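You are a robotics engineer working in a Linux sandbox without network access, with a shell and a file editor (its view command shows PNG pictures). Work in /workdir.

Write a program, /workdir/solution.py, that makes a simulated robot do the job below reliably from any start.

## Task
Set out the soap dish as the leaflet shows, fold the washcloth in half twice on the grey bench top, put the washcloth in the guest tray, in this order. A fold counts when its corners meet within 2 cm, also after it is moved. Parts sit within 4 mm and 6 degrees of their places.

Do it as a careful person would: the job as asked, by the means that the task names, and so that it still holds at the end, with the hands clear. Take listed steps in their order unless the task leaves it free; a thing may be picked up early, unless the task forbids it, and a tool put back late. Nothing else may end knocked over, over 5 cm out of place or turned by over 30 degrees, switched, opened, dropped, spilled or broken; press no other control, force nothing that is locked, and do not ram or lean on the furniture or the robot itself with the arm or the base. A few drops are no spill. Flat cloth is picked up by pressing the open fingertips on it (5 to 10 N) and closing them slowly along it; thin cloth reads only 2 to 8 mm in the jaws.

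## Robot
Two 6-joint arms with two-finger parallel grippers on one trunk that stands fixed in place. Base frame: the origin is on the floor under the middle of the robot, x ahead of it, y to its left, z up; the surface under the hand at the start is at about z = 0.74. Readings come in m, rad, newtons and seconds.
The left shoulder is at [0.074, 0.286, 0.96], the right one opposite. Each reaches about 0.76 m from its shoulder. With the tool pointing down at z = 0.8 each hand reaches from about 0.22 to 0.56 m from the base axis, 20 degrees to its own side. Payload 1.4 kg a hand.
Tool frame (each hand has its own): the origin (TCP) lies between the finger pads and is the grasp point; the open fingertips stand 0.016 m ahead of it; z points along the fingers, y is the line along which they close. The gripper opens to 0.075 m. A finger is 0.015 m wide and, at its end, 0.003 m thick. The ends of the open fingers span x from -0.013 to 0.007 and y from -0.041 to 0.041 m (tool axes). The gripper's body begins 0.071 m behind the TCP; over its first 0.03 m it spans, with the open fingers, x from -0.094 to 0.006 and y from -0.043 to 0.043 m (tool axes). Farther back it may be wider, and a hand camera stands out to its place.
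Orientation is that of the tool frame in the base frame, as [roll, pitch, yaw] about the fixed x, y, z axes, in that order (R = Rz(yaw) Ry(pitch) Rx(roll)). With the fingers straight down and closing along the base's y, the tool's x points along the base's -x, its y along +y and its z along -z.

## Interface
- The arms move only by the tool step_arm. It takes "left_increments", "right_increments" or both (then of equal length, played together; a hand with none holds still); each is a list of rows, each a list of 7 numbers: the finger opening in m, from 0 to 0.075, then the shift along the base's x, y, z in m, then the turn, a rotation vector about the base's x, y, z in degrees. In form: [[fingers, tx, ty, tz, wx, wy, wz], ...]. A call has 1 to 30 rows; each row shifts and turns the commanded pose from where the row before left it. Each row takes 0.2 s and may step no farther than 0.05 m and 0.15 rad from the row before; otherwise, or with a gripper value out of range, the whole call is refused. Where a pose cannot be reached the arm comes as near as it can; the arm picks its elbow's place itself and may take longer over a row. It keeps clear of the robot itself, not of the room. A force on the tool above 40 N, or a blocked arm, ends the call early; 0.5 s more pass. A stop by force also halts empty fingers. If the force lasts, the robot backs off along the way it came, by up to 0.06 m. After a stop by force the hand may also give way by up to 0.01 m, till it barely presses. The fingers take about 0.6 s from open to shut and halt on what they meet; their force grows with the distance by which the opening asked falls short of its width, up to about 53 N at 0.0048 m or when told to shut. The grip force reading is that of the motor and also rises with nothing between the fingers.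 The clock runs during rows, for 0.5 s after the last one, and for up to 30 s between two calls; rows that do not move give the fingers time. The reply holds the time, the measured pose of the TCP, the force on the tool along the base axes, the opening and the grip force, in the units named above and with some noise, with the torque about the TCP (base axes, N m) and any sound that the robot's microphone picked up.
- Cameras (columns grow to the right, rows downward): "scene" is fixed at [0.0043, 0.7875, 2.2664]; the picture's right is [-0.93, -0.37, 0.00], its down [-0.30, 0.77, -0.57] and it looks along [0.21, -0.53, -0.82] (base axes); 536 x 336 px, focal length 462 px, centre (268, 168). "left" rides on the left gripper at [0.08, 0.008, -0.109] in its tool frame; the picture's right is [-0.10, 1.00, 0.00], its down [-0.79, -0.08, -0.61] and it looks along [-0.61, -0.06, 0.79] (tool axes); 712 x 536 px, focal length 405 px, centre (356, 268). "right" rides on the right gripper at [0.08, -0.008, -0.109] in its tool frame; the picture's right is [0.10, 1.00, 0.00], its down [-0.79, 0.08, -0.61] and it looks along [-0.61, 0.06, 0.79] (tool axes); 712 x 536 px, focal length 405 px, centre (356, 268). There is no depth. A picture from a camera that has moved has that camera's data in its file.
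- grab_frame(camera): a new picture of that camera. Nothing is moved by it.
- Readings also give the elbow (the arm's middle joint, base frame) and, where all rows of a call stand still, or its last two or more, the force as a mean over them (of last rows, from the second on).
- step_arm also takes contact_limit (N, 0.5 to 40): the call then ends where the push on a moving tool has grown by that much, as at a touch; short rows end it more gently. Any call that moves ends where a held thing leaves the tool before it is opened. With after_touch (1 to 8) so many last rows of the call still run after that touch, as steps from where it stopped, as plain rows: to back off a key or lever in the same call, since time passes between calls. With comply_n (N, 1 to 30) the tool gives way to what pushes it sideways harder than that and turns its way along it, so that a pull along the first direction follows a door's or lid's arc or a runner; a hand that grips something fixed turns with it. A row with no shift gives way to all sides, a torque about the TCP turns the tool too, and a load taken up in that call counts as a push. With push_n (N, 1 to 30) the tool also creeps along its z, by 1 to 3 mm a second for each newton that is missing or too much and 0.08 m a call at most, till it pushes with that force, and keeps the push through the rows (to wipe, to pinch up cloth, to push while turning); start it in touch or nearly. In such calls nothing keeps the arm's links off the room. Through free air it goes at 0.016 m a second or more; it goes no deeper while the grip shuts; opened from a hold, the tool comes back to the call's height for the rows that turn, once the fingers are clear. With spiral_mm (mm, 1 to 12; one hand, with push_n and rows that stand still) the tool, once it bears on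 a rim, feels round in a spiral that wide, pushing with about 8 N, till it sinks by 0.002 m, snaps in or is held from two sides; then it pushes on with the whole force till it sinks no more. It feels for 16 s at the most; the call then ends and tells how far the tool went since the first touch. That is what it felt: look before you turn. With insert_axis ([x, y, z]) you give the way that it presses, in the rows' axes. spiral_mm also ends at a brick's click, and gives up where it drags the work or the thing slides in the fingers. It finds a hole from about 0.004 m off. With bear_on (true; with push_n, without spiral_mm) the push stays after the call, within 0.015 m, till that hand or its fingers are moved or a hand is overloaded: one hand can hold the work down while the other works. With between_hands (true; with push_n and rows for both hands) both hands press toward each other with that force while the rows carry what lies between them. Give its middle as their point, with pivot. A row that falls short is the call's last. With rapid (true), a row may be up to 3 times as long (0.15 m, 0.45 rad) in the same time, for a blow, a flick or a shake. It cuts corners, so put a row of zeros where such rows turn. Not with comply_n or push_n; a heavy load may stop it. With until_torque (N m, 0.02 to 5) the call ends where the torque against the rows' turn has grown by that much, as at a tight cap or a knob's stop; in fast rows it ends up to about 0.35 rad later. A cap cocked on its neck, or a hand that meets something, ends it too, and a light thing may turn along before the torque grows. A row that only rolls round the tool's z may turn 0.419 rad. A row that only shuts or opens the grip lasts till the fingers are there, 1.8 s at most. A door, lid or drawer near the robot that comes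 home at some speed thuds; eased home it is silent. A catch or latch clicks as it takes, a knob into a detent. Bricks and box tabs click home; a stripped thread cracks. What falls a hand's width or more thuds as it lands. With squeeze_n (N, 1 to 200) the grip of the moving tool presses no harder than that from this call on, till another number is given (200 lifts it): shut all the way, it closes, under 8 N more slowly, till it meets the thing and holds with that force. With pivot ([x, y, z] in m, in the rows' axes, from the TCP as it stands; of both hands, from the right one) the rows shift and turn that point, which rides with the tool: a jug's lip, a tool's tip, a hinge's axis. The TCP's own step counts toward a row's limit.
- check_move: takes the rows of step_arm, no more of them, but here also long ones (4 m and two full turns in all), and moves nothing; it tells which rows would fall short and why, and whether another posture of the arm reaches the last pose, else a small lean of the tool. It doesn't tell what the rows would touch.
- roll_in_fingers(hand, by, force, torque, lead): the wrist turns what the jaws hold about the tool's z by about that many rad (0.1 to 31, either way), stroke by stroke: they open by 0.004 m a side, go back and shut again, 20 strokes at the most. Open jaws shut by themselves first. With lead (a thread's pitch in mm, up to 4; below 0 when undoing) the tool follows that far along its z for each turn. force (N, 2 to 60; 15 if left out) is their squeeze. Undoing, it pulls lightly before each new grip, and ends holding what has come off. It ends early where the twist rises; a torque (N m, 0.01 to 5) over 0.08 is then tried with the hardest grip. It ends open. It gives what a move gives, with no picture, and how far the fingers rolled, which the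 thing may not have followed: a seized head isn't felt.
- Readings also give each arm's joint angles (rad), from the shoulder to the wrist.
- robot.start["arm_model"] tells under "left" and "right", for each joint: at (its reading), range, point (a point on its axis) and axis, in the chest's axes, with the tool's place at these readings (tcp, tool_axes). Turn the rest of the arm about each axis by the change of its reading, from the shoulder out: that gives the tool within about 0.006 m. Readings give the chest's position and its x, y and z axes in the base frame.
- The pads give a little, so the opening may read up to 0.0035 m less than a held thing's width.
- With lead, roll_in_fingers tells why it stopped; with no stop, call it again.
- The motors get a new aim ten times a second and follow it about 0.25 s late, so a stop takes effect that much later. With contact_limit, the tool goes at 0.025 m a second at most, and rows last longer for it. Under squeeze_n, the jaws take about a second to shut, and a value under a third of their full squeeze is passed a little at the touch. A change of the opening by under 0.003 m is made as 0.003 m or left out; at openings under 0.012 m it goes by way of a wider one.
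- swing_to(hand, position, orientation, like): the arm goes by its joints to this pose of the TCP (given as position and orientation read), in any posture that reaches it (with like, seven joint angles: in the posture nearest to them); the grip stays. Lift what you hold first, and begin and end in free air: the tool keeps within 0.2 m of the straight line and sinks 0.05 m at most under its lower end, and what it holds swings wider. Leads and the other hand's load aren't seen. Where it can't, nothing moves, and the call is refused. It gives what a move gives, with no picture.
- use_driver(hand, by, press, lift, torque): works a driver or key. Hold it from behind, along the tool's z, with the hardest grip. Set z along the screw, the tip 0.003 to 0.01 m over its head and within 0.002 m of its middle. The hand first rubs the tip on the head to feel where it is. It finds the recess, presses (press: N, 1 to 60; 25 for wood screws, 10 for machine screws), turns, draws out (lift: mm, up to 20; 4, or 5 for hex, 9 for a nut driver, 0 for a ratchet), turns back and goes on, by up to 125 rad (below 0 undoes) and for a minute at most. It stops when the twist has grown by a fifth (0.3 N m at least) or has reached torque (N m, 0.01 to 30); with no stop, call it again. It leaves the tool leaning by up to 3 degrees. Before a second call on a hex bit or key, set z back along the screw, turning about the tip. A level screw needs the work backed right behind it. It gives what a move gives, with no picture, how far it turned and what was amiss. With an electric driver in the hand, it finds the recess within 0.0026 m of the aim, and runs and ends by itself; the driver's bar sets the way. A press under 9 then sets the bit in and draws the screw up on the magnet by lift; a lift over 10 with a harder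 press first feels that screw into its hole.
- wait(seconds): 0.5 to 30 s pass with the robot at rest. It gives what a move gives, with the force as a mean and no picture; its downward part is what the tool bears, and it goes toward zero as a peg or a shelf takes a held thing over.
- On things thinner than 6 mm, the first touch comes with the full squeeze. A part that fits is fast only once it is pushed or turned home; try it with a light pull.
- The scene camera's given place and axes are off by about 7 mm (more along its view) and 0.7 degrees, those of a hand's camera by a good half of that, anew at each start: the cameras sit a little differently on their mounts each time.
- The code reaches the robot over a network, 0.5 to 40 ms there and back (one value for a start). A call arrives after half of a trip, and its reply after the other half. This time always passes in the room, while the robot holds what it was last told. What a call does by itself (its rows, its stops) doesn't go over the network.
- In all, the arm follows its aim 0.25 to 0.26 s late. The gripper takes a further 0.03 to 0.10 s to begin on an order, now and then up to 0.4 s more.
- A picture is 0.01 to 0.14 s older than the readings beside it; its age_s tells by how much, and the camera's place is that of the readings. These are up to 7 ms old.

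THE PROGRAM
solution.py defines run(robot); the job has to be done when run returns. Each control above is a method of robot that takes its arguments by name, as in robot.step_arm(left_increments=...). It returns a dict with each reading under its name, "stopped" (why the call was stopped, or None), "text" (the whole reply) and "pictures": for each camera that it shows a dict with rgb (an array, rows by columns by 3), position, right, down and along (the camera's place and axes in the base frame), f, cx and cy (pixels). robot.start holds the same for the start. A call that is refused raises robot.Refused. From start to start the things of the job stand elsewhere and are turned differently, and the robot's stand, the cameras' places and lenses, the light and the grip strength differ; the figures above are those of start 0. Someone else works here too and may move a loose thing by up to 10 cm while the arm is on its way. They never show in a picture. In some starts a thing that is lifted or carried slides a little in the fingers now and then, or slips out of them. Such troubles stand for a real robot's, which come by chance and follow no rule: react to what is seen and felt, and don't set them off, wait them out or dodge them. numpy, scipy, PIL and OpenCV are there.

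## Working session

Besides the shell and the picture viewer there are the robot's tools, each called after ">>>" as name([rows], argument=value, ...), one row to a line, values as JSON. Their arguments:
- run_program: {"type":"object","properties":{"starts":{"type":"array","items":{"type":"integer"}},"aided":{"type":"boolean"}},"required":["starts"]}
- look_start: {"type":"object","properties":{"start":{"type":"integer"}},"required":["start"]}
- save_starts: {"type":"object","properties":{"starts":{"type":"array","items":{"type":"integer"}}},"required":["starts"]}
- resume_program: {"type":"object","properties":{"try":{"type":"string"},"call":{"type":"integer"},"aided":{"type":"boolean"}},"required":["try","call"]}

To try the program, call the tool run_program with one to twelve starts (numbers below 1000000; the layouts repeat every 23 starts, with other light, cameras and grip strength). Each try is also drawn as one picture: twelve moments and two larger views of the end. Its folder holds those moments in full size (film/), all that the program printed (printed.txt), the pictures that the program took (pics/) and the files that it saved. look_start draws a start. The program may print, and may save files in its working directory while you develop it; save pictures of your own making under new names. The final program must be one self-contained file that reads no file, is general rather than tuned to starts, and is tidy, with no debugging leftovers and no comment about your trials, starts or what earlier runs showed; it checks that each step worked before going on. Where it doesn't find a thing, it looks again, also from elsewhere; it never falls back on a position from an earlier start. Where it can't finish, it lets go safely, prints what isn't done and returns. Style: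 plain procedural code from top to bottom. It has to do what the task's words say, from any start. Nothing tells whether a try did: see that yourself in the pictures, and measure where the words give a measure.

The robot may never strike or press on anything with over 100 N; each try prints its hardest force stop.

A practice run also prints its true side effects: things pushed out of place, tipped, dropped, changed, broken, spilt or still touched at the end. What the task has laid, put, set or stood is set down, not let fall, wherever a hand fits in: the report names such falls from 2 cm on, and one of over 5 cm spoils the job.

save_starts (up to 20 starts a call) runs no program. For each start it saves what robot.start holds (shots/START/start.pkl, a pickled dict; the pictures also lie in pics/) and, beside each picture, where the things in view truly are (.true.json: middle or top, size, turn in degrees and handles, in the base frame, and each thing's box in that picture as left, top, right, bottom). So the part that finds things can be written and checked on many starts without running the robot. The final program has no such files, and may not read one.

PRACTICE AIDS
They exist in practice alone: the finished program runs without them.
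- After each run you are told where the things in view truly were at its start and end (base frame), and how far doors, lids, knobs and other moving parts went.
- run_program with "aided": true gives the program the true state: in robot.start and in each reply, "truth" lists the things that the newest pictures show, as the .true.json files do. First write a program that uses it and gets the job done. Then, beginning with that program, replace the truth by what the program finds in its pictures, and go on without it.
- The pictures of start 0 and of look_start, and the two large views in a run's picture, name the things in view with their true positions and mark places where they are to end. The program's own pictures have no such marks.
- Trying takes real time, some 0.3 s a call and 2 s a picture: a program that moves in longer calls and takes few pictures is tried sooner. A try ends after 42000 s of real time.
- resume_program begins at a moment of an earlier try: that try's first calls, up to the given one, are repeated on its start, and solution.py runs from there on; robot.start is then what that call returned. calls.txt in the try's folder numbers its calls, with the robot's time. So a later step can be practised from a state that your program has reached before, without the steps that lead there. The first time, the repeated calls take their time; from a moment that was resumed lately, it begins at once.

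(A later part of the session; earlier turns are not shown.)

```bash
cd /workdir; cat src/50_cloth.py
```

```text
# ------------------------------------------------------------------ seeing the cloth

SIDE = 0.272    # of the cloth when it lies flat
FINE = 0.001    # cell of its outline
BLUNT = 12      # the cost of taking a place on the outline that is no corner

# By the number of its folds: the size of the cloth's outline; how far that size, its sides and its corners
# may be off; and the level of its edge.
FOLDED_SIZE = np.array([(0.277, 0.277), (0.140, 0.281), (0.144, 0.136)])
FOLDED_PLAY = np.array([(0.0055, 0.0055, 0.008, 0.009), (0.007, 0.013, 0.018, 0.018), (0.013, 0.011, 0.013, 0.016)])
EDGE_LEVEL = (0.002, 0.006, 0.012)
END_TILTS = (55, 50, 45)
CORNERS_APART = (0.0, 0.0155, 0.019)   # the most that is put up with, by the number of folds


def cloth_outline(views, middle, level=0.002, span=0.3):
    """The outline of the green patch near middle that all the views agree on: points 1 mm apart,
    anticlockwise, and for each whether it is the cloth's own edge and not that of a view."""
    grid = grid_over(middle[:2] - span, middle[:2] + span, FINE)
    green, seen = np.ones(grid.shape[:2], bool), np.zeros(grid.shape[:2], bool)
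    for view in views:
        view = view | {"blind": ndimage.maximum_filter(view["blind"], 15)}
        tone, shown = from_above(view, cv2.blur(shade(view, GREEN), (3, 3)), BENCH_Z + level, grid)
        green &= (tone > 0.27) | (shown == 0)
        seen |= shown > 0
    mask = cv2.morphologyEx((green & seen).astype(np.uint8), cv2.MORPH_CLOSE, np.ones((3, 3)))
    _, labels, stats, centres = cv2.connectedComponentsWithStats(cv2.morphologyEx(mask, cv2.MORPH_OPEN, np.ones((3, 3))))
    pieces = (stats[:, cv2.CC_STAT_AREA] > 800) & (np.linalg.norm(centres * FINE - span, axis=1) < 0.2)
    mask = (pieces[labels] & (labels > 0)).astype(np.uint8)
    if not mask.any():
        return None
    mask |= cv2.fillConvexPoly(0 * mask, cv2.convexHull(cv2.findNonZero(mask)), 1) & ~seen
    contour = max(cv2.findContours(mask, cv2.RETR_EXTERNAL, cv2.CHAIN_APPROX_NONE)[0], key=cv2.contourArea)
    if cv2.contourArea(contour) * FINE ** 2 < 0.004:
        return None
    columns, rows = contour[::-1 if cv2.contourArea(contour, True) > 0 else 1, 0].T
    points = ndimage.gaussian_filter1d(grid[rows, columns], 1.0, axis=0, mode="wrap")
    along = np.cumsum(np.linalg.norm(points - np.roll(points, 1, 0), axis=1))
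    even = np.searchsorted(along, np.arange(0, along[-1], FINE))
    sure = ndimage.minimum_filter(seen, 7, mode="constant")[rows, columns]
    return {"points": points[even], "sure": sure[even], "area": cv2.contourArea(contour) * FINE ** 2,
            "middle": np.r_[(points.min(0) + points.max(0)) / 2, BENCH_Z]}


def depth_in(border, points):
    """How far these points lie inside a border; below zero if outside."""
    border = border[:, :2].astype(np.float32)
    return np.array([cv2.pointPolygonTest(border, point, True) for point in points[:, :2].tolist()])


def grip_points(outline):
    """The outline's corners, and some places between them: for each its index and place, its heading into
    the cloth, and how unlike a square's corner it is."""
    points = outline["points"] @ [1, 1j]
    legs = {count: (np.roll(points, -count) - points, np.roll(points, count) - points) for count in (12, 32)}
    near, far = (np.angle(behind / (ahead + 1e-9)) % (2 * np.pi) for ahead, behind in legs.values())
    costs = (np.maximum(near - 95 * DEG, 0) / (15 * DEG)) ** 2 + ((far - 90 * DEG) / (25 * DEG)) ** 2
    sharp = (near + far == ndimage.minimum_filter1d(near + far, 41, mode="wrap")) & (np.maximum(near, far) < 135 * DEG)
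    blunt = (np.arange(len(points)) % 30 == 0) & (far < 190 * DEG) & ~ndimage.maximum_filter1d(sharp, 41, mode="wrap")
    usable = ndimage.minimum_filter1d(outline["sure"], 25, mode="wrap") & (bench_margin(outline["points"]) > -0.005)
    return [{"index": i, "place": np.r_[outline["points"][i], BENCH_Z], "inwards": np.angle(legs[32][0][i]) + far[i] / 2,
             "cost": min(costs[i], 7) if sharp[i] else BLUNT} for i in np.flatnonzero((sharp | blunt) & usable)]


def edge_cost(outline, first, second):
    """How unlike one of the cloth's edges the outline is, from one grip point anticlockwise to another."""
    points = np.roll(outline["points"] @ [1, 1j], -first["index"])
    points = points[:(second["index"] - first["index"]) % len(points) + 1] - points[0]
    bulge, excess = (points / np.exp(1j * np.angle(points[-1]))).imag, len(points) * FINE - SIDE - 0.008
    better, worse = sorted([first["cost"], second["cost"]])
    return max(120 * excess, -10 * excess) - 28 * bulge.min() + 90 * bulge.max() + 0.6 * better + 0.5 * worse


def box_of(outline, yaw=0.0):
    """The four straight sides that follow an outline, as a box whose x axis is near yaw: its pose, size and
    corners (near right, far right, far left, near left), and how far the outline strays from it."""
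    points = outline["points"]
    angle = cv2.minAreaRect((points * 1000).astype(np.float32))[2] * DEG
    axes = yaw_matrix(yaw + wrap(angle - yaw, np.pi / 2))[:2, :2]
    local = points @ axes
    low, high = local.min(0), local.max(0)
    lines = {}
    for axis in (0, 1):
        inner = outline["sure"] & (abs(local[:, 1 - axis] - (low + high)[1 - axis] / 2) < 0.42 * (high - low)[1 - axis])
        for end, edge in ((-1, low[axis]), (1, high[axis])):
            side = local[inner & (abs(local[:, axis] - edge) < 0.25 * (high - low)[axis])]
            lines[axis, end] = np.polyfit(side[:, 1 - axis], side[:, axis], 1) if len(side) > 30 else (0.0, edge)
    corners = []
    for sx, sy in ((-1, -1), (1, -1), (1, 1), (-1, 1)):
        (a, b), (c, d) = lines[0, sx], lines[1, sy]
        corners.append(axes @ np.linalg.solve([[1, -a], [-c, 1]], [b, d]))
    corners = np.c_[corners, np.full(4, BENCH_Z)]
    along, across = np.array([[-1, 1, 1, -1], [-1, -1, 1, 1]]) @ corners / 2
    both = unit(along) + unit(np.cross(across, UP))
    strays = abs(depth_in(corners, points[outline["sure"]]))
    return {"pose": (corners.mean(0), yaw_matrix(np.arctan2(both[1], both[0]))), "corners": corners,
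            "size": np.linalg.norm([along, across], axis=1), "stray": max(strays, default=1.0),
            "gaps": np.linalg.norm(points - corners[:, None, :2], axis=2).min(1)}


def lies_folded(box, folds, slack=1.0):
    """Whether a box is that of the cloth with so many neat folds."""
    return (np.r_[abs(box["size"] - FOLDED_SIZE[folds]), box["stray"], box["gaps"].max()] < slack * FOLDED_PLAY[folds]).all()


def layer_corners(view, rough, outwards):
    """The corners of a fold's layers that show from above, in the two outward axes at the rough corner:
    those that stand out farthest either way, and the one where the innermost edges meet."""
    cell, low = 0.0005, -0.075
    local = grid_over((low, low), (0.03, 0.03), cell)
    tones, shown = from_above(view, np.dstack([view["log"][..., 1], shade(view, GREEN)]), rough[2], rough[:2] + local @ outwards)
    green = local[ndimage.binary_opening((tones[..., 1] > 0.27) & (shown > 0), iterations=3)]
    if not len(green):
        return None
    corners = green[(green @ [[1, 0.35], [0.35, 1]]).argmax(0)]
    outer, lines = corners.diagonal(), []
    slopes, along = np.arange(-0.24, 0.25, 0.015), np.arange(-0.06, -0.015, cell)
    for axis in (0, 1):
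        sharp, broad = (ndimage.gaussian_filter1d(tones[..., 0], width, axis, 1) for width in (1.3, 4.0))
        steps = np.clip(sharp - broad, -0.02, 0.02) * (ndimage.minimum_filter(shown, 21) > 0)
        offsets = outer[axis] + np.arange(-0.045, 0.003, cell)
        places = np.broadcast_arrays(offsets[:, None, None] + slopes[:, None] * along, outer[1 - axis] + along)
        score = abs(ndimage.map_coordinates(steps, (np.array(places[::1 - 2 * axis]) - low) / cell, order=1).mean(2))
        edges = np.argwhere((score > 0.0065) & (score == ndimage.maximum_filter(score, (13, 99))))
        offset, slope = (offsets[edges[0, 0]], slopes[edges[0, 1]]) if len(edges) else (outer[axis], 0.0)
        lines.append((slope, offset - slope * outer[1 - axis]))
    (a, b), (c, d) = lines
    return np.r_[corners, [np.linalg.solve([[1, -a], [-c, 1]], [b, d])]]


def corners_apart(box, folds, floor=0.0):
    """How far apart the layers end at the far corners of a folded cloth's box, as seen from straight above."""
    gaps = []
    for side in (-1, 1)[:3 - folds]:
        outwards = box["pose"][1].T[:2] * [[1], [side]]
        rough = box["corners"][2 if side > 0 else 1] + (floor + EDGE_LEVEL[folds]) * UP
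        hand = nearest_hand(rough)
        ARM[hand]["grip"], swing = 0.0, 120 * DEG if hand == "left" else -120 * DEG
        view = go_look(hand, rough - 0.014 * outwards.sum(0), 0.25, swing, -16.5 * DEG, above=21 * DEG, floor=0.83)
        corners = layer_corners(view, rough, outwards[:, :2]) if view else None
        gaps.append(np.inf if corners is None else cdist(corners, corners).max())
        dbg("APART", folds, hand, gaps[-1], rough, yaw_of(box["pose"][1]), view and view["pose"][0] - rough, corner_log("apart"))
    return max(gaps)


def will_do(box, folds, slack):
    """Whether the cloth has so many neat folds, or at least rough ones when it is too late to begin anew."""
    if lies_folded(box, folds, slack) and corners_apart(box, folds) < slack * CORNERS_APART[folds]:
        return True
    return patience_used() > 1 and lies_folded(box, folds, 2.0)


def look_at_cloth(middle, folds):
    """The cloth's outline in pictures from both hands, with the fingers shut and out of the way."""
    for _ in range(3):
        views = []
        for hand in HANDS:
            ARM[hand]["grip"] = 0.0
            views.append(go_look(hand, np.r_[middle[:2], BENCH_Z], 0.42 - 0.05 * folds, lean=-25 * DEG, above=(5 + 4 * folds) * DEG))
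        outline = cloth_outline([view for view in views if view], middle, EDGE_LEVEL[folds])
        if not outline or np.linalg.norm((outline["middle"] - middle)[:2]) < 0.06:
            break
        middle = outline["middle"]
    dbg("BOX", folds, bx(outline and box_of(outline)), outline and outline["area"] / SIDE ** 2, cloth_log(f"look {folds}"))
    return outline


def find_cloth(folds=0):
    """Looks for the cloth where the fixed camera shows it, and then all over the bench."""
    for hand in HANDS:
        park(hand)
    middle = work_place()
    rough = cloth_outline([look("scene")], middle, span=0.36)
    for place in ([rough["middle"]] if rough else []) + [middle, middle - 0.15 * Y, middle + 0.15 * Y]:
        outline = look_at_cloth(place, folds)
        if outline:
            return outline
    return None


def work_place():
    """The middle of the part of the bench that both hands reach and that has room for the flat cloth."""
    position, axes = THINGS["tray"]
    tray_edge = position[1] + abs(axes[1, :2]) @ SHAPES["tray"]["size"][:2] / 2
    y = min(max(0.02, tray_edge + SIDE / 2 + 0.04), BENCH["left"] - SIDE / 2 - 0.03)
    return np.array([max(BENCH["front"] + 0.165, 0.41), y, BENCH_Z])


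def fold_place():
    """Where the middle of the first fold is laid down, with the rest of the cloth beyond it."""
    return np.array([max(BENCH["front"] + 0.05, 0.345), work_place()[1], BENCH_Z])


# ------------------------------------------------------------------ handling the cloth

def clears_stand(hand, pose):
    """Whether the hand's camera and wrist keep ahead of the robot's own stand, or above it."""
    tcp, joints, _ = chain(hand, joints_for(hand, [pose])[0][0])
    camera = tcp[0] + tcp[1] @ (ARM[hand]["camera"][0] + TIP)
    return (camera[0] > 0.2 or camera[2] > 0.885) and (joints[3, 0] > 0.19 or joints[3, 2] > 0.93)


def pinch_pose(hand, point, yaw, least=10 * DEG):
    """The fingertips' pose for a pinch at this point, leaning as little as the reach allows; or None."""
    for lean in [*np.arange(least, 33 * DEG, 2 * DEG), 4 * DEG]:
        pose = point, tool_axes(yaw, lean)
        if in_reach(hand, [pose, raised(pose, 0.06)], 0.06) and clears_stand(hand, pose):
            return pose
    return None


def glide(stops, step=0.02, **options):
    """Takes the fingertips through these poses without a halt, tipping the tools where the reach needs it.
    If the call is cut short, they go on from where they are."""
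    last, paths = {hand: hand_pose(hand) for hand in stops[0]}, {hand: [] for hand in stops[0]}
    for stop in stops:
        count = 1 + int(max(apart(last[hand], pose, 0.18) for hand, pose in stop.items()) / step)
        for hand, pose in stop.items():
            paths[hand] += [lifted_joints(hand, between(last[hand], pose, (i + 1) / count)) for i in range(count)]
        last = stop
    for _ in range(3):
        if follow(paths, **options):
            break
        reached = sum(np.linalg.norm(path - ARM[hand]["q"], axis=1) for hand, path in paths.items()).argmin()
        paths = {hand: path[reached:] for hand, path in paths.items()}


def shifted(poses, shift):
    return {hand: (pose[0] + shift, pose[1]) for hand, pose in poses.items()}


def holds_cloth(hands):
    return all(ARM[hand]["width"] > 0.001 for hand in hands)


def hover_over(hand, pose, opening, level=0.002, height=0.06):
    """Goes over a place where the cloth is to be pinched, and gives its outline as seen from there."""
    ARM[hand]["grip"] = opening
    travel(hand, raised(pose, height), 0.84)
    return cloth_outline([still_look(hand)], pose[0], level)


def poise(poses):
    """Brings the fingertips to these poses with care that both stand equally high."""
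    move(poses, 0.012)
    for slack in (0.0015, 0.0015, 0.0018, 0.0022, 0.003):
        off = {hand: joints_for(hand, [pose])[0] for hand, pose in poses.items() if apart(hand_pose(hand), pose, 0.12) > slack}
        if off:
            follow(off)


def shut_slowly(hands):
    widths = {hand: min(ARM[hand]["width"], ARM[hand]["grip"]) for hand in hands}
    steps = np.arange(1, 3 + max(max(widths.values()) - 0.012, 0) // 0.004) * 0.004
    return send({hand: still_rows(list(np.where(width - steps > 0.0119, width - steps, 0.0)) + [0.0, 0.0])
                 for hand, width in widths.items()}, squeeze_n=200)


def pinch(poses, thickness=0.003, force=7):
    """Presses the open fingertips on the cloth and closes them slowly along it."""
    poise(shifted(poses, (thickness + 0.007) * UP))
    dbg("over", pinch_log(poses))
    move(shifted(poses, (thickness - 0.002) * UP), 0.005, touching=True)
    for _ in range(3):
        press(poses, force)
        dbg("pressed", pinch_log(poses))
        if shut_slowly(poses):
            break
    dbg("closed", pinch_log(poses))
    for hand in poses:
        ARM[hand]["grip"] = 0.0
    return holds_cloth(poses)


def release(hands, opening=0.03):
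    """Opens the fingers on cloth that lies on something, and draws them back clear of it."""
    for hand in hands:
        ARM[hand]["grip"] = opening
    for _ in range(2):
        if send({hand: still_rows([opening] * 3) for hand in hands}):
            break
    poses = {hand: hand_pose(hand) for hand in hands}
< truncated lines 285-535 >
...d "")
        return poses
    return release(HANDS)


def fold_first(box):
    """Pinches the flat cloth at the middle of both sides, lifts it till the halves hang together, and lays it down."""
    opening = 0.05
    poses = pinch_sides(box, opening)
    if not poses:
        return False
    length = SIDE / 2 - opening / 2 + 0.003
    glide([shifted(poses, (length + 0.025) * UP)])
    half = np.linalg.norm(poses["left"][0] - poses["right"][0]) / 2 + 0.001
    middle = fold_place()
    ends = {hand: tipped((middle + side * half * Y, tool_axes(-side * np.pi / 2, 12 * DEG)), X, 30 * DEG)
            for hand, side in zip(HANDS, (1, -1))}
    return drape(ends, -X, path_onto_bench(length, 0.006))


def slide(hand, grip, frame, goal, thickness):
    """Presses the open fingertips on the cloth and slides it, so that frame comes to goal."""
    ARM[hand]["grip"] = 0.07
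    travel(hand, raised(grip, 0.05), 0.84)
    poise({hand: raised(grip, thickness + 0.007)})
    move({hand: raised(grip, thickness - 0.002)}, 0.005, touching=True)
    press([hand], 3)
    held = compose(inverse(frame), raised(grip, hand_pose(hand)[0][2] - grip[0][2]))
    beyond = goal[0] + 0.014 * unit(goal[0] - frame[0]), goal[1]
    count = 2 + int(apart(frame, beyond, 0.1) / 0.008)
    poses = [compose(between(frame, beyond, (i + 1) / count), held) for i in range(count)]
    dbg("slide room", joints_for(hand, poses)[1].min())
    follow({hand: [lifted_joints(hand, pose) for pose in poses]}, push=3)
    back_off(hand, 0.06)


def over_the_edge(box):
    """Slides the strip till its left end stands out over the bench's edge, and gives its box there."""
    for _ in range(5):
        box = close_box("left", box, 1)
        if not box:
            return None
        axes, end, edge = box["pose"][1], box["corners"][[2, 3]].mean(0), BENCH["left"]
        dbg("overhang", end[1] - edge, edge)
        if 0.015 < end[1] - edge < 0.025 and abs(yaw_of(axes)) < 6 * DEG and abs(end[0] - fold_place()[0] - 0.055) < 0.02:
            return box
        goal = flat_pose(fold_place()[0] + 0.055, edge + 0.0215 - box["size"][1] / 2, BENCH_Z, 0)
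        slide("left", (end - 0.065 * axes[:, 1], axes @ tool_axes(-np.pi / 2, 5 * DEG)), box["pose"], goal, 0.006)
        box = box | {"pose": goal}
    return None


def take_end(point, way):
    """Shuts the left hand on both layers of the strip's end at this point. Gives the tool's axes as they would be
    without the tilt, or None if it got nothing."""
    for tilt, lean in product(np.array(END_TILTS) * DEG, np.array([10, 15, 20, 25]) * DEG):
        upright = tool_axes(np.arctan2(way[0], -way[1]), lean)
        grip = tipped((point + 0.005 * UP, upright), way, tilt)
        if in_reach("left", [grip, (grip[0] - 0.05 * way, grip[1])], 0.08):
            break
    dbg("end grip", tilt / DEG, lean / DEG)
    ARM["left"]["grip"] = 0.07
    travel("left", (grip[0] - 0.05 * way + 0.01 * UP, grip[1]), 0.84)
    poise({"left": grip})
    shut_slowly(["left"])
    ARM["left"]["grip"] = 0.0
    dbg("end gripped", look("left") and "", cloth_log("gripped"))
    return upright if ARM["left"]["width"] > 0.0015 else release(["left"])


def far_corner(box, side):
    """The strip's far left (1) or far right (-1) corner, from a close look at it."""
    ahead, outwards = box["pose"][1][:, 0], side * box["pose"][1][:, 1]
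    rough = box["corners"][2 if side > 0 else 1]
    inside = rough - 0.025 * (ahead + outwards)
    view = go_look("left", inside, 0.24, yaw_of(box["pose"][1]) - bearing("left", inside), -12 * DEG, above=22 * DEG)
    outline = view and cloth_outline([view], inside, EDGE_LEVEL[1], 0.15)
    if not outline:
        return rough
    local = (outline["points"][outline["sure"]] - inside[:2]) @ np.c_[ahead, outwards][:2]
    reach = [local[abs(local[:, 1 - axis]) < 0.012, axis].max(initial=0.0) for axis in (0, 1)]
    dbg("far corner", side, rough[:2], (np.array(reach) - 0.025) * 1000, cloth_log("corner"))
    return inside + reach[0] * ahead + reach[1] * outwards if abs(np.array(reach) - 0.025).max() < 0.02 else rough


def fold_second(box):
    """Takes both layers of the strip's end where it stands out over the edge, and lays it on the other end."""
    box = over_the_edge(box)
    if not box:
        return False
    ahead, way = box["pose"][1][:, 0], -box["pose"][1][:, 1]
    last, first = far_corner(box, -1), far_corner(box, 1)
    depth = min(first[1] - BENCH["left"] - 0.003, 0.016)
    upright = take_end(first + depth * way - 0.05 * ahead, way)
    if upright is None:
        return False
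    start = hand_pose("left")[0] * [1, 1, 0] + BENCH_Z * UP
    end = last + (start - first) @ ahead * ahead - (start - first) @ way * way
    end += 0.006 * way - 0.005 * ahead   # the upper layers creep back and outwards as they are laid down and carried
    radius = np.linalg.norm(end - start) / 2

    def at(along, height, tilt):
        return {"left": tipped(((start + end) / 2 + along * (end - start) / 2 + height * radius * UP, upright), -way, tilt * DEG)}

    glide([at(-0.97, 0.25, -45), at(-0.5, 0.72, -15), at(0, 0.85, 10), at(0.5, 0.68, 30), at(0.7, 0.52, 42)], 0.013)
    settle("left", tip_pose("left", lifted_joints("left", at(0.7, 0.52, 42)["left"])), 0.002)
    dbg("mid", (hand_pose("left")[0] - at(0.7, 0.52, 42)["left"][0]) * 1000, first, last, start, end, look("left") and "", cloth_log("mid"))
    glide([at(0.92, 0.37, 46), at(1, 0.15, 50)], 0.01)
    dbg("end down", (hand_pose("left")[0] - at(1, 0.15, 50)["left"][0]) * 1000, look("left") and "", cloth_log("down"))
    held = holds_cloth(["left"])
    release(["left"], 0.022)
    set_grip("left", 0.05, 3)
    return held


def fold_again(outline, folds):
    """Makes the next fold of a cloth that has so many, anew if the fingers miss it. Gives its outline after that."""
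    for _ in range(3):
        (fold_first, fold_second)[folds](box_of(outline))
        outline = find_cloth(folds + 1)
        if not outline or not lies_folded(box_of(outline), folds, 1.5):
            break
    return outline


def fold_twice():
    """Gives the box of the neatly folded cloth, or None. After a fold that comes out askew it begins anew."""
    outline, doubts = find_cloth(), []
    for slack in (1.0, 1.0, 1.0, 1.05, 1.05, 1.1, 1.2, 1.5):
        outline = lay_flat(outline, doubts)
        checkpoint("flat")
        outline = outline and fold_again(outline, 0)
        checkpoint("half")
        if outline and will_do(box_of(outline), 1, slack):
            outline = fold_again(outline, 1)
            checkpoint("quarter")
        if not outline:
            break
        box = box_of(outline)
        if will_do(box, 2, slack):
            return box
        fold_ends = box["corners"][[0, 3] if box["size"][1] > 0.2 else [0, 2, 3]]
        doubts = [(end, 6) for end in fold_ends]
    return None


# ------------------------------------------------------------------ bringing the cloth to the tray

# The way of the fingertips across the compartment: how far past its middle, how high, and their tilt in degrees.
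INTO_TRAY = ((-0.06, 0.2, 10), (-0.05, 0.15, 76), (-0.05, 0.112, 76), (-0.022, 0.094, 76), (0.012, 0.08, 62),
             (0.036, 0.064, 46), (0.05, 0.044, 42), (0.053, 0.031, 38))


def well_middle():
    return compose(THINGS["tray"], flat_pose(0, WELL_Y, TRAY_FLOOR, 0))[0]


def edge_grip(hand, point, inwards, tilt, opening=0.0):
    """The pose of a hand that points along inwards with one finger over the other, the lower one's tip at this point."""
    point = point + opening / 2 * (np.cos(tilt * DEG) * inwards + np.sin(tilt * DEG) * UP)
    return {hand: tipped((point, tool_axes(np.arctan2(-inwards[0], inwards[1]))), inwards, tilt * DEG)}


def grip_all_layers(hand, least):
    """Shuts the fingers on an edge of the folded cloth, and tells whether it is at least this thick."""
    shut_slowly([hand])
    ARM[hand]["grip"] = 0.0
    dbg("layers", hand, ARM[hand]["width"], look(hand) and "", corner_log(hand + " shut"))
    return ARM[hand]["width"] > least


def take_near_side(box, misses):
    """Slides a finger of the left hand along the bench top under the folded cloth's near side, and grips that.
    After misses it goes deeper, and in the end makes do with the lower two layers."""
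    inwards, ARM["left"]["grip"] = box["pose"][1][:, 0], 0.06
    edge = box["corners"][0] + 0.025 * box["pose"][1][:, 1]

    def at(depth, height):
        return edge_grip("left", edge + depth * inwards + height * UP, inwards, 45, 0.06)

    travel("left", at(-0.014, 0.03)["left"], 0.84)
    poise(at(-0.01, 0.01))
    move(at(-0.01, 0.001), 0.005, touching=True)
    press(["left"], 1.5)
    dbg("on bench", pinch_log(at(-0.01, 0.002)))
    level = hand_pose("left")[0][2] - at(0, 0)["left"][0][2]
    for lift in (0.0015, 0.003, 0.0045):
        goal = at(0.008 + 0.003 * min(misses, 2), level + lift)
        move(goal, 0.005, touching=True, contact_limit=25)
        dbg("under", pinch_log(at(0.006, 0.002)), look("left") and "")
        if (goal["left"][0] - hand_pose("left")[0]) @ inwards < 0.004:
            return grip_all_layers("left", (0.0055, 0.005, 0.003)[min(misses, 2)])
        move(at(-0.01, level + lift + 0.0015), 0.005, touching=True)
    return False


def take_right_side(box):
    """The left hand lifts the near side, so that the right side gapes, and lays it on a finger of the right hand."""
    (ahead, inwards, _), low = box["pose"][1].T, hand_pose("left")
    edge = box["corners"][1] - 0.064 * ahead

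    def at(depth, height, opening=0.07):
        return edge_grip("right", edge + depth * inwards + height * UP, inwards, 62, opening)

    glide([{"left": (low[0] + 0.056 * UP + 0.015 * ahead + 0.008 * inwards, low[1])}], 0.012)
    ARM["right"]["grip"] = 0.07
    travel("right", at(-0.03, 0.02)["right"], 0.84)
    poise(at(-0.012, 0.003))
    dbg("before", pinch_log(at(-0.012, 0.003)), look("right") and "", corner_log("propped"))
    if not holds_cloth(["left"]):
        return False
    move(at(0.03, 0.003), 0.007, touching=True)
    dbg("in", pinch_log(at(0.03, 0.003)), look("right") and "")
    glide([{"left": (low[0] - 0.008 * ahead, low[1])}], 0.012)
    ARM["right"]["grip"] = 0.045
    move(at(0.022, 0.006, 0.045), 0.004, touching=True)
    return grip_all_layers("right", 0.0077)


def take_folded(box, misses):
    """Lifts the folded cloth by all four layers of its right side, which keeps their corners together."""
    right = close_box("right", box, 2)
    left = right and close_box("left", right, 2)
    if not left:
        return False
    held = take_near_side(left, misses) and take_right_side(right)
    release(["left"], 0.04)
    park("left")
    if not held:
        release(["right"], 0.045)
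        return False
    start, inwards = hand_pose("right")[0], right["pose"][1][:, 1]
    glide([edge_grip("right", start + 0.045 * UP + 0.005 * inwards, inwards, 62),
           edge_grip("right", np.r_[(start + 0.05 * inwards)[:2], BENCH_Z + 0.205], inwards, 10)], 0.014)
    dbg("hanging", look("right") and "", corner_log("hanging"))
    return holds_cloth(["right"])


def path_into_tray():
    """The right hand's way that lowers the hanging cloth at one side of the compartment and draws it across.
    The layers stay as they lie once they touch down, so the fingers are as level by then as the soap dish allows.
    Of the four such ways it is the one that the arm follows best."""
    plans = []
    for angle in np.arange(4) * np.pi / 2:
        way = THINGS["tray"][1] @ heading(angle)
        middle = well_middle() + 0.009 * np.cross(UP, way)
        stops = [edge_grip("right", middle + along * way + up * UP, -way, tilt) for along, up, tilt in INTO_TRAY]
        misses = [apart(tip_pose("right", lifted_joints("right", stop["right"])), stop["right"]) for stop in stops]
        plans.append((np.mean(misses), stops))
    dbg("ways", [round(float(p[0]) / 0.06 / DEG) for p in plans], "tray yaw", round(yaw_of(THINGS["tray"][1]) / DEG))
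    return min(plans, key=lambda plan: plan[0])[1]


def lay_in_tray():
    """Lays the hanging cloth down in the compartment, and gives its heading there."""
    stops = path_into_tray()
    glide(stops[:1], 0.016, rest=3)
    if holds_cloth(["right"]):
        glide(stops[1:], 0.011)
        dbg("laid first", pinch_log(stops[-1]))
        settle("right", tip_pose("right", lifted_joints("right", stops[-1]["right"])), 0.003)
        dbg("laid", pinch_log(stops[-1]), look("right") and "", corner_log("laid"))
    release(["right"], 0.03)
    return yaw_of(stops[-1]["right"][1]) + np.pi


def cloth_at_tray():
    """The cloth's outline, if it lies in the tray's compartment or half over its wall."""
    well, ARM["right"]["grip"] = well_middle(), 0.0
    views = [go_look("right", well, 0.28, swing, -15 * DEG, above=16 * DEG) for swing in (-0.4, 0.4)]
    found = measure(views[0], "tray", THINGS["tray"], 0.12)
    note_tray(found["pose"] if found else THINGS["tray"])
    well = well_middle()
    outline = cloth_outline([view for view in views if view], well, TRAY_FLOOR + EDGE_LEVEL[2], 0.17)
    dbg("BOX tray", bx(outline and box_of(outline)), "well", well, outline and overhang(outline), cloth_log("tray"))
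    return outline if outline and np.linalg.norm(outline["middle"] - well) < 0.11 else None


def overhang(outline):
    """How far the cloth stands out of the tray's compartment."""
    return abs((outline["points"] - well_middle()[:2]) @ THINGS["tray"][1][:2, :2]).max() - WELL / 2


def is_stowed(outline, box):
    """Whether the cloth lies inside the compartment, still folded, with its corners together."""
    return overhang(outline) < 0.006 and lies_folded(box, 2, 1.7) and corners_apart(box, 2, TRAY_FLOOR) < 0.02


def draw_in(outline):
    """Slides cloth that lies partly on the tray's wall to the middle of the compartment."""
    well = well_middle()
    shift = (well - outline["middle"]) * [1, 1, 0]
    point = well - shift + 0.045 * unit(shift)
    yaw = bearing("right", point)
    grip = pinch_pose("right", point, yaw + wrap(np.arctan2(shift[1], shift[0]) - yaw, np.pi), 5 * DEG)
    if grip:
        slide("right", grip, (point, LEVEL), (point + shift, LEVEL), 0.012)


def put_in_tray(box):
    """Brings the folded cloth into the tray. Gives its outline and box there, or None if it lost its shape on the way."""
    for misses in range(5):
        find_tray_with("right")
        if take_folded(box, misses):
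            yaw = lay_in_tray()
            outline = cloth_at_tray()
            for _ in range(2):
                if outline and overhang(outline) > 0.003:
                    draw_in(outline)
                    outline = cloth_at_tray()
            if outline:
                return outline, box_of(outline, yaw)
        outline = find_cloth(2)
        box = outline and box_of(outline, yaw_of(box["pose"][1]))
        if not box or not lies_folded(box, 2, 1.5):
            break
    return None
```

```bash
cd /workdir; sed -n 283,540p src/50_cloth.py
```

```text
            break
    poses = {hand: hand_pose(hand) for hand in hands}
    glide([{hand: (pose[0] + 0.06 * UP - 0.07 * pose[1][:, 2] * [1, 1, 0], pose[1]) for hand, pose in poses.items()}], 0.014)


def pull_cloth_from(name):
    """Draws the cloth back from a part that has come to lie against it, so that the fingers don't take both."""
    position = THINGS[name][0] * [1, 1, 0] + BENCH_Z * UP
    hand = nearest_hand(position)
    ARM[hand]["grip"] = 0.0
    outline = cloth_beside(go_look(hand, position, 0.3, above=14 * DEG), name, THINGS[name])
    if not outline:
        return
    cells = GRID[np.min([beside(thing) for thing in THINGS], axis=0) > 0.032]
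    cells = cells[np.argsort(np.linalg.norm(cells - position[:2], axis=1))[:8000:4]]
    for cell in cells[depth_in(outline["points"], cells) > 0.015][::5]:
        point = np.r_[cell, BENCH_Z]
        away = unit(unit(point - position) + unit(outline["middle"] - position))
        yaw = bearing(hand, point)
        pose = pinch_pose(hand, point, yaw + wrap(np.arctan2(away[1], away[0]) - yaw, np.pi))
        if pose:
            dbg("pull cloth", name, position, point, away)
            ARM[hand]["grip"] = 0.04
            travel(hand, raised(pose, 0.06), 0.84)
            pinch({hand: pose})
            glide([shifted({hand: pose}, along * away + 0.03 * UP) for along in (0.01, 0.07)], 0.012)
            BENCH["taken"] |= np.linalg.norm(GRID - (point + 0.07 * away)[:2], axis=2) < 0.05
            return release([hand], 0.05)


def drape(ends, way, path):
    """Lays down cloth that hangs from the hands, so that it trails behind them. They go along way to the
    poses ends; path tells how far before and how high over these they pass."""
    stops = [shifted(ends, height * UP - before * way) for before, height in path]
    glide(stops[:1], rest=3)
    dbg("hanging", cloth_log("hanging"), [ps(hand_pose(hand)) for hand in ends])
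    glide(stops[1:], 0.015)
    dbg("draped", pinch_log(stops[-1]), cloth_log("draped"))
    held = holds_cloth(ends)
    release(ends)
    return held


def path_onto_bench(length, thickness):
    """A path for drape that drags the lower edge a good way, so that no corner stays tucked under."""
    return [(length + 0.085, length + 0.022), (length + 0.06, length - 0.008), (length, length - 0.032),
            (0.04, 0.04), (0.0, 0.008 + thickness)]


# ------------------------------------------------------------------ spreading the cloth

def corner_grip(hand, corner, way):
    """How to pinch a corner so that it lies untwisted once the hands have drawn the cloth along way:
    the cost, pose and opening of the pinch and the hand's last heading; None if out of reach."""
    side, opening = 1 if hand == "left" else -1, 0.03 if corner["cost"] < BLUNT else 0.045
    for cost, across in enumerate(np.array([45, 70, -45, 90, 20, 0, -20]) * DEG):   # best across an edge
        twist, last = side * way[0] * across, 90 * DEG + way[0] * (45 * DEG - across)
        inset = 0.022 + 0.003 * abs(np.sin(2 * twist)) + (opening / 2 - 0.018) * np.sin(twist) ** 2
        point = corner["place"] + inset * heading(corner["inwards"] - 10 * DEG * np.sin(2 * twist))
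        pose = last < 120 * DEG and pinch_pose(hand, point, corner["inwards"] + twist)
        if pose:
            return {"cost": 0.3 * cost, "pose": pose, "opening": opening, "last": -side * np.clip(last, 40 * DEG, 90 * DEG)}
    return None


def arm_points(hand, pose):
    """Points along the forearm and round the hand, with the fingertips at this pose."""
    joints = chain(hand, joints_for(hand, [pose])[0][0])[1]
    body = pose[0] + np.array([(0, 0, 0), (-0.06, 0, -0.1), (0.06, 0, -0.12)]) @ pose[1].T
    return np.r_[np.linspace(joints[2], joints[3], 5), joints[4:], body]


def out_of_the_way(left, right):
    """The left hand's pose, leant away and moved aside as little as leaves room for a pinch by the right hand."""
    taken = np.r_[arm_points("right", right), arm_points("right", raised(right, 0.06))]
    points = np.linspace(left[0], np.r_[right[0][:2], left[0][2]] + 0.22 * Y, 11)
    poses = [left] + [(point, tool_axes(-80 * DEG, 38 * DEG)) for point in points]
    return next((pose for pose in poses if in_reach("left", [pose]) and clears_stand("left", pose)
                 and cdist(arm_points("left", pose), taken).min() > 0.125), poses[-1])


def blame_on(point, doubts):
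    """doubts lists places with what counts against taking them."""
    return sum(blame for place, blame in doubts if np.linalg.norm(point["place"] - place) < 0.03)


def choose_corners(outline, doubts):
    """The two places of the outline that most likely are the ends of one of the cloth's edges, and the way to draw them."""
    edges, plans = [], []
    for ends in permutations(grip_points(outline), 2):
        if 0.16 < np.linalg.norm(ends[0]["place"] - ends[1]["place"]) < SIDE + 0.025:
            edges.append((edge_cost(outline, *ends) + sum(blame_on(end, doubts) for end in ends), ends))
    for (cost, ends), sign in product(sorted(edges, key=lambda edge: edge[0])[:20], (-1, 1)):
        corners = dict(zip(HANDS, ends[::-sign]))
        across = unit(corners["left"]["place"] - corners["right"]["place"])[1]
        left, right = (across > -0.1 and corner_grip(hand, corners[hand], sign * X) for hand in HANDS)
        if left and right:
            start = raised(left["pose"], 0.025)
            drag = np.linalg.norm(out_of_the_way(start, right["pose"])[0] - start[0])
            plans.append((cost + 0.2 * (left["cost"] + right["cost"]) + 3 * drag - 0.7 * across, corners, sign * X))
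    dbg("pairs", [(round(float(p[0]), 1), p[1]["left"]["place"][:2].round(3).tolist(), p[1]["right"]["place"][:2].round(3).tolist(), int(p[2][0])) for p in sorted(plans, key=lambda p: p[0])[:3]])
    return min(plans, key=lambda plan: plan[0])[1:] if plans else None


def corner_near(outline, corner):
    """The grip point of a closer look that stands for this corner: the corner as it was if a finger hides it."""
    if not outline:
        return None
    near = [(point["cost"] + (np.linalg.norm(point["place"] - corner["place"]) / 0.018) ** 2, point)
            for point in grip_points(outline)]
    if np.linalg.norm(outline["points"][~outline["sure"]] - corner["place"][:2], axis=1).min(initial=1) < 0.013:
        near.append((BLUNT - 2, corner))
    cost, point = min(near, key=lambda entry: entry[0], default=(np.inf, None))
    return point if cost < 2 * BLUNT else None


def pinch_corner(hand, corner, way):
    """Goes over a corner, chooses the pinch anew from what shows there, and lifts the corner a little.
    Gives the hand's heading for laying it down, or None."""
    grip = corner_grip(hand, corner, way)
    for _ in range(3):
        corner = corner_near(hover_over(hand, grip["pose"], grip["opening"]), corner)
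        grip = corner and corner_grip(hand, corner, way)
        dbg("corner", hand, corner and (corner["place"][:2], round(corner["inwards"] / DEG), round(float(corner["cost"]), 1)), grip and (ps(grip["pose"]), round(grip["last"] / DEG)))
        if not grip:
            break
        ARM[hand]["grip"] = grip["opening"]
        pinch({hand: grip["pose"]})
        glide([{hand: raised(grip["pose"], 0.025)}], 0.01)
        if holds_cloth([hand]):
            return grip["last"]
    return None


def take_corners(corners, way):
    """Pinches one corner after the other. Gives the last headings of the hands that got theirs, and lets go
    unless both did."""
    park("right")
    yaws = {}
    for hand in HANDS:
        if yaws:
            glide([{"left": out_of_the_way(hand_pose("left"), corner_grip(hand, corners[hand], way)["pose"])}], 0.012)
            dbg("aside", cloth_log("aside"))
        yaw = pinch_corner(hand, corners[hand], way)
        if yaw is None:
            release(["left"])
            break
        yaws[hand] = yaw
    return yaws


def trail_out(hand):
    """Lays down cloth that hangs from one hand, drawn out aslant so that its corners show."""
    side = 1 if hand == "left" else -1
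    way = heading(side * 140 * DEG)
    park(OTHER[hand])
    drape({hand: (work_place() + 0.17 * way, tool_axes(-side * 50 * DEG, 10 * DEG))}, way,
          [(0.34, 0.37), (0.31, 0.3), (0.12, 0.09), (0.0, 0.012)])


def spread(yaws, way):
    """Lifts the cloth by the two held corners, stretches their edge and draws it down flat onto the bench.
    Gives the places where these corners then lie."""
    middle = work_place()

    def parted(half, x=0.38, z=BENCH_Z + 0.3):
        lean = np.interp(half, (0.05, 0.11), (30, 16)) * DEG
        return {hand: (np.array([x, middle[1] + side * half, z]), tool_axes(yaws[hand], lean)) for hand, side in zip(HANDS, (1, -1))}

    half = min(np.linalg.norm(hand_pose("left")[0] - hand_pose("right")[0]) / 2, 0.106)
    glide([{hand: raised(hand_pose(hand), 0.08) for hand in HANDS}, parted(half)])
    while half < 0.165 and holds_cloth(HANDS) and (hand_pose("left")[0] - hand_pose("right")[0])[1] / 2 > half - 0.003:
        half += 0.006
        glide([parted(half)])
        dbg("stretch", half, (hand_pose("left")[0] - hand_pose("right")[0]) / 2)
    if not holds_cloth(HANDS):
        trail_out(max(HANDS, key=lambda hand: ARM[hand]["width"]))
        return []
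    ends = parted(half, middle[0] + 0.125 * way[0], BENCH_Z)
    sweep = ((0.28, 0.29), (0.25, 0.24), (0.2, 0.205), (0.08, 0.2))   # combs the lower corners backwards
    glide([shifted(ends, height * UP - before * way) for before, height in sweep])
    glide([shifted(ends, 0.29 * UP - 0.08 * way)])
    drape(ends, way, [(0.3, 0.29), (0.275, 0.245), (0.22, 0.19), (0.115, 0.085), (0.0, 0.012)])
    return [ends[hand][0] + 0.016 * (way + side * Y) for hand, side in zip(HANDS, (1, -1))]


def shake_out(outline, doubts=()):
    """Lifts the cloth by one corner, so that it falls open, and lays it down on the free part of the bench."""
    grips = [(point["cost"] + blame_on(point, doubts) + grip["cost"], hand, point)
             for hand in HANDS for point in grip_points(outline) if (grip := corner_grip(hand, point, -X))]
    if grips:
        _, hand, point = min(grips, key=lambda entry: entry[0])
        park(OTHER[hand])
        if pinch_corner(hand, point, -X):
            glide([{hand: raised(hand_pose(hand), 0.32)}])
            trail_out(hand)


def lay_flat(outline, doubts):
    """Spreads the cloth till the pictures show it flat. Gives its outline then, or None."""
    for attempt in range(12):
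        if not outline or lies_folded(box_of(outline), 0, 1.1 + 0.15 * attempt):
            return outline
        if patience_used() > 1.25:
            break
        choice = choose_corners(outline, doubts)
        if not choice or len(doubts) > 4 or (attempt == 0 and outline["area"] < 0.31 * SIDE ** 2):
            shake_out(outline, doubts)
            doubts = []
        elif len(yaws := take_corners(*choice)) < 2:
            doubts = doubts + [(choice[0][HANDS[len(yaws)]]["place"], 4)]
        else:
            doubts = [(place, 1) for place in spread(yaws, choice[1])]
        outline = find_cloth()
    return None


# ------------------------------------------------------------------ folding the cloth

def box_near(outline, box):
    """The box as a closer look shows it, if it still lies there."""
    seen = outline and box_of(outline, yaw_of(box["pose"][1]))
    dbg("box near", bx(seen))
    return seen if seen and np.linalg.norm(seen["pose"][0] - box["pose"][0]) < 0.03 else None


def close_box(hand, box, folds):
    """The box of a cloth with so many folds as a close picture from this hand shows it, or None."""
    middle, ARM[hand]["grip"] = box["pose"][0], 0.0
    swing = yaw_of(box["pose"][1]) - bearing(hand, middle)
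    view = go_look(hand, middle, 0.14 + 0.6 * box["size"].max(), swing, -12 * DEG, above=16 * DEG)
    return view and box_near(cloth_outline([view], middle, EDGE_LEVEL[folds]), box)


def side_grip(hand, box):
    """The pose for a pinch at the middle of the box's left or right side."""
    side = 1 if hand == "left" else -1
    axes = box["pose"][1]
    point = box["corners"][[2, 3] if hand == "left" else [0, 1]].mean(0) + axes @ [0.0046, -side * 0.02, 0]
    return pinch_pose(hand, point, yaw_of(axes) - side * np.pi / 2, 12 * DEG)


def pinch_sides(box, opening):
    poses = {}
    for hand in HANDS:
        pose = side_grip(hand, box)
        seen = pose and box_near(hover_over(hand, pose, opening), box)
        poses[hand] = seen and side_grip(hand, seen)
        if not poses[hand]:
            return None
    dbg("fold 1 at", [ps(p) for p in poses.values()])
    if pinch(poses):
        dbg("pinched", cloth_log("pinched"), look("left") and look("right") and "")
        return poses
    return release(HANDS)


def fold_first(box):
```

```bash
cd /workdir; grep -n "" runs/046_start157/dbg.txt | sed -n '/CHECK.*flat/,/CHECK.*half/p' | cut -c1-330 | head -60; grep -c "" runs/046_start157/dbg.txt; ls runs/046_start157
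```

```text
319:[437] CHECKPOINT flat call 437 cpu 40.3725
320:[437] WALL 46 sim 752.2000
321:[440] box near (0.4271 0.0258 0.7400 | 0.5) size [278. 285.] stray 4 gaps [60. 69.  4.  2.] corners [[292, -119], [563, -115], [568, 170], [284, 167]]
322:[443] box near (0.4258 0.0327 0.7400 | 1.5) size [278. 285.] stray 4 gaps [ 3.  5. 66. 66.] corners [[290, -113], [571, -107], [559, 178], [283, 173]]
323:[443] fold 1 at ['(0.4312 0.1485 0.7400 | 90.5)', '(0.4346 -0.0899 0.7400 | -88.5)']
324:[447] over l: along -1.5 across 0.2 z 9.4 tilt -0.29 yaw -0.2 w 49.6 | r: along 0.1 across -0.3 z 10.3 tilt -0.08 yaw 0.0 w 49.6 | 
325:[450] pressed l: along -2.2 across -0.4 z 2.1 tilt -0.06 yaw 0.0 w 49.6 | r: along 0.6 across -0.7 z 4.7 tilt -0.24 yaw 0.1 w 49.6 | 
326:[451] closed l: along -0.1 across -0.7 z 1.8 tilt 0.44 yaw 0.1 w 6.1 | r: along -1.3 across 0.1 z 4.3 tilt -0.53 yaw -0.1 w 3.7 | 
327:[452] CLOTH pinched [[541, 173, 6], [556, -104, 4], [314, -112, 4], [313, 167, 4]] d03 228 d12 242 d01 277 d23 279 d02 364 d13 364 open 0.8900 top 0.0180 w [0.0061, 0.0037] t 779.2000
328:[454] pinched  
329:[457] CLOTH hanging [[538, 181, 40], [551, -94, 10], [516, -106, 5], [527, 172, 6]] d03 37 d12 37 d01 277 d23 278 d02 290 d13 267 open 0.1600 top 0.1420 w [0.0044, 0.0037] t 784.5000
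330:[457] hanging  ['(0.5373 0.1539 0.8718 | 84.1)', '(0.5361 -0.0859 0.8718 | -84.2)']
331:[459] CLOTH draped [[442, 184, 13], [470, -93, 10], [469, -107, 3], [469, 172, 3]] d03 31 d12 16 d01 278 d23 279 d02 292 d13 265 open 0.5000 top 0.0230 w [0.0044, 0.0037] t 788.9000
332:[459] draped l: along -1.4 across 0.2 z -0.5 tilt -0.49 yaw -0.4 w 4.4 | r: along 0.3 across 0.7 z 1.2 tilt 0.12 yaw 0.4 w 3.7 |  
333:[481] CLOTH look 1 [[442, 184, 13], [470, -93, 10], [469, -107, 3], [469, 173, 3]] d03 31 d12 16 d01 278 d23 280 d02 292 d13 266 open 0.5400 top 0.0260 w [0.0, 0.0] t 842.4000
334:[481] BOX 1 (0.3995 0.0387 0.7400 | 1.3) size [137. 282.] stray 9 gaps [ 4.  4. 10.  1.] corners [[333, -103], [470, -102], [467, 184], [329, 175]] 0.5212 
335:[482] CHECKPOINT half call 482 cpu 42.0233
363:[553] CHECKPOINT flat2 call 553 cpu 44.8224
364:[553] WALL 71 sim 983.6000
365:[556] box near (0.4256 0.0231 0.7400 | 5.1) size [281. 286.] stray 3 gaps [64. 69.  4.  3.] corners [[301, -132], [575, -107], [556, 179], [270, 152]]
366:[559] box near (0.4239 0.0315 0.7400 | 7.0) size [284. 288.] stray 5 gaps [ 4.  6. 77. 62.] corners [[299, -128], [577, -96], [551, 200], [268, 150]]
367:[559] fold 1 at ['(0.4197 0.1459 0.7400 | 95.1)', '(0.4400 -0.0916 0.7400 | -83.0)']
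368:[561] over l: along -0.7 across -0.3 z 9.4 tilt -0.04 yaw 0.0 w 49.6 | r: along -0.2 across 0.2 z 10.6 tilt 0.13 yaw -0.4 w 50.3 | 
369:[563] pressed l: along -1.1 across -0.4 z 2.3 tilt -0.06 yaw -0.4 w 49.6 | r: along 0.2 across 0.1 z 4.6 tilt 0.02 yaw -0.1 w 50.3 | 
370:[564] closed l: along -0.3 across 1.2 z 1.8 tilt 0.28 yaw -0.6 w 4.4 | r: along -1.8 across 0.9 z 4.5 tilt -0.48 yaw 0.0 w 4.8 | 
371:[565] CLOTH pinched [[517, 183, 5], [562, -91, 4], [323, -125, 5], [300, 152, 8]] d03 219 d12 241 d01 278 d23 278 d02 364 d13 357 open 0.8800 top 0.0210 w [0.0044, 0.0048] t 1013.6000
372:[567] pinched  
373:[570] CLOTH hanging [[536, 183, 30], [545, -92, 3], [518, -109, 4], [519, 168, 5]] d03 34 d12 32 d01 276 d23 277 d02 294 d13 261 open 0.1400 top 0.1440 w [0.0041, 0.0044] t 1018.9000
374:[570] hanging  ['(0.5355 0.1537 0.8694 | 83.9)', '(0.5401 -0.0844 0.8704 | -83.8)']
375:[572] CLOTH draped [[447, 186, 11], [474, -89, 8], [467, -108, 3], [471, 171, 3]] d03 29 d12 21 d01 276 d23 279 d02 295 d13 260 open 0.5100 top 0.0270 w [0.0041, 0.0044] t 1023.3000
376:[572] draped l: along -2.5 across 0.3 z -0.9 tilt -0.72 yaw -0.5 w 4.1 | r: along -2.1 across 1.2 z 1.9 tilt -0.49 yaw 0.5 w 4.4 |  
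377:[594] CLOTH look 1 [[448, 185, 10], [474, -89, 8], [467, -108, 3], [472, 170, 3]] d03 29 d12 21 d01 275 d23 278 d02 294 d13 259 open 0.5200 top 0.0290 w [0.0, 0.0] t 1077.3000
378:[594] BOX 1 (0.4030 0.0396 0.7400 | 1.4) size [137. 284.] stray 11 gaps [10.  7. 13.  4.] corners [[338, -104], [472, -101], [470, 185], [331, 179]] 0.5220 
379:[595] CHECKPOINT half2 call 595 cpu 46.6729
429:[722] CHECKPOINT flat3 call 722 cpu 51.7605
430:[722] WALL 106 sim 1350.7000
431:[725] box near (0.4254 0.0242 0.7400 | 1.0) size [279. 284.] stray 3 gaps [67. 68.  3.  1.] corners [[287, -122], [562, -114], [567, 173], [285, 160]]
432:[728] box near (0.4223 0.0313 0.7400 | 1.4) size [279. 286.] stray 5 gaps [ 4.  6. 84. 63.] corners [[289, -120], [549, -103], [575, 186], [277, 162]]
433:[728] fold 1 at ['(0.4310 0.1464 0.7400 | 91.0)', '(0.4230 -0.0915 0.7400 | -88.6)']
434:[730] over l: along 0.4 across -0.6 z 9.7 tilt 0.12 yaw -0.0 w 50.0 | r: along 0.3 across -0.1 z 10.7 tilt 0.02 yaw -0.3 w 50.0 | 
435:[733] pressed l: along -1.1 across -0.9 z 1.9 tilt 0.13 yaw -0.0 w 50.0 | r: along 0.5 across -0.2 z 4.6 tilt 0.02 yaw -0.2 w 50.0 | 
436:[734] closed l: along 1.0 across 0.2 z 1.8 tilt 0.57 yaw 0.0 w 4.8 | r: along -4.0 across 1.1 z 4.7 tilt -0.88 yaw 0.0 w 6.5 | 
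437:[735] CLOTH pinched [[533, 174, 5], [517, -97, 3], [312, -115, 5], [315, 164, 6]] d03 218 d12 206 d01 271 d23 279 d02 364 d13 330 open 0.8500 top 0.0260 w [0.0048, 0.0065] t 1375.8000
438:[737] pinched  
439:[740] CLOTH hanging [[534, 184, 40], [543, -90, 4], [534, -113, 8], [526, 164, 4]] d03 42 d12 25 d01 277 d23 277 d02 299 d13 255 open 0.1200 top 0.1410 w [0.0048, 0.0037] t 1381.0000
440:[740] hanging  ['(0.5358 0.1561 0.8700 | 84.2)', '(0.5381 -0.0846 0.8708 | -84.1)']
441:[742] CLOTH draped [[446, 183, 8], [471, -94, 7], [459, -118, 3], [469, 161, 3]] d03 32 d12 27 d01 278 d23 279 d02 301 d13 255 open 0.5000 top 0.0230 w [0.0048, 0.0037] t 1385.4000
442:[742] draped l: along -1.7 across 1.3 z -1.3 tilt -0.55 yaw -0.5 w 4.8 | r: along 0.2 across -0.7 z -0.3 tilt -0.16 yaw 0.4 w 3.7 |  
443:[764] CLOTH look 1 [[448, 183, 8], [471, -94, 7], [459, -118, 3], [470, 160, 3]] d03 32 d12 27 d01 278 d23 278 d02 301 d13 254 open 0.5300 top 0.0210 w [0.0, 0.0] t 1439.1000
444:[764] BOX 1 (0.3994 0.0344 0.7400 | 1.3) size [137. 288.] stray 13 gaps [ 5. 13. 15.  6.] corners [[335, -110], [470, -109], [465, 181], [327, 176]] 0.5282 
445:[765] CHECKPOINT half3 call 765 cpu 53.4711
472
calls.txt
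dbg.txt
film
film.png
force.txt
pics
printed.txt
solution.py
state_dish.pkl
state_flat.pkl
state_flat2.pkl
state_flat3.pkl
state_half.pkl
state_half2.pkl
state_half3.pkl
state_parts.pkl
state_rest.pkl
state_soap.pkl
state_survey.pkl
views.pkl
```

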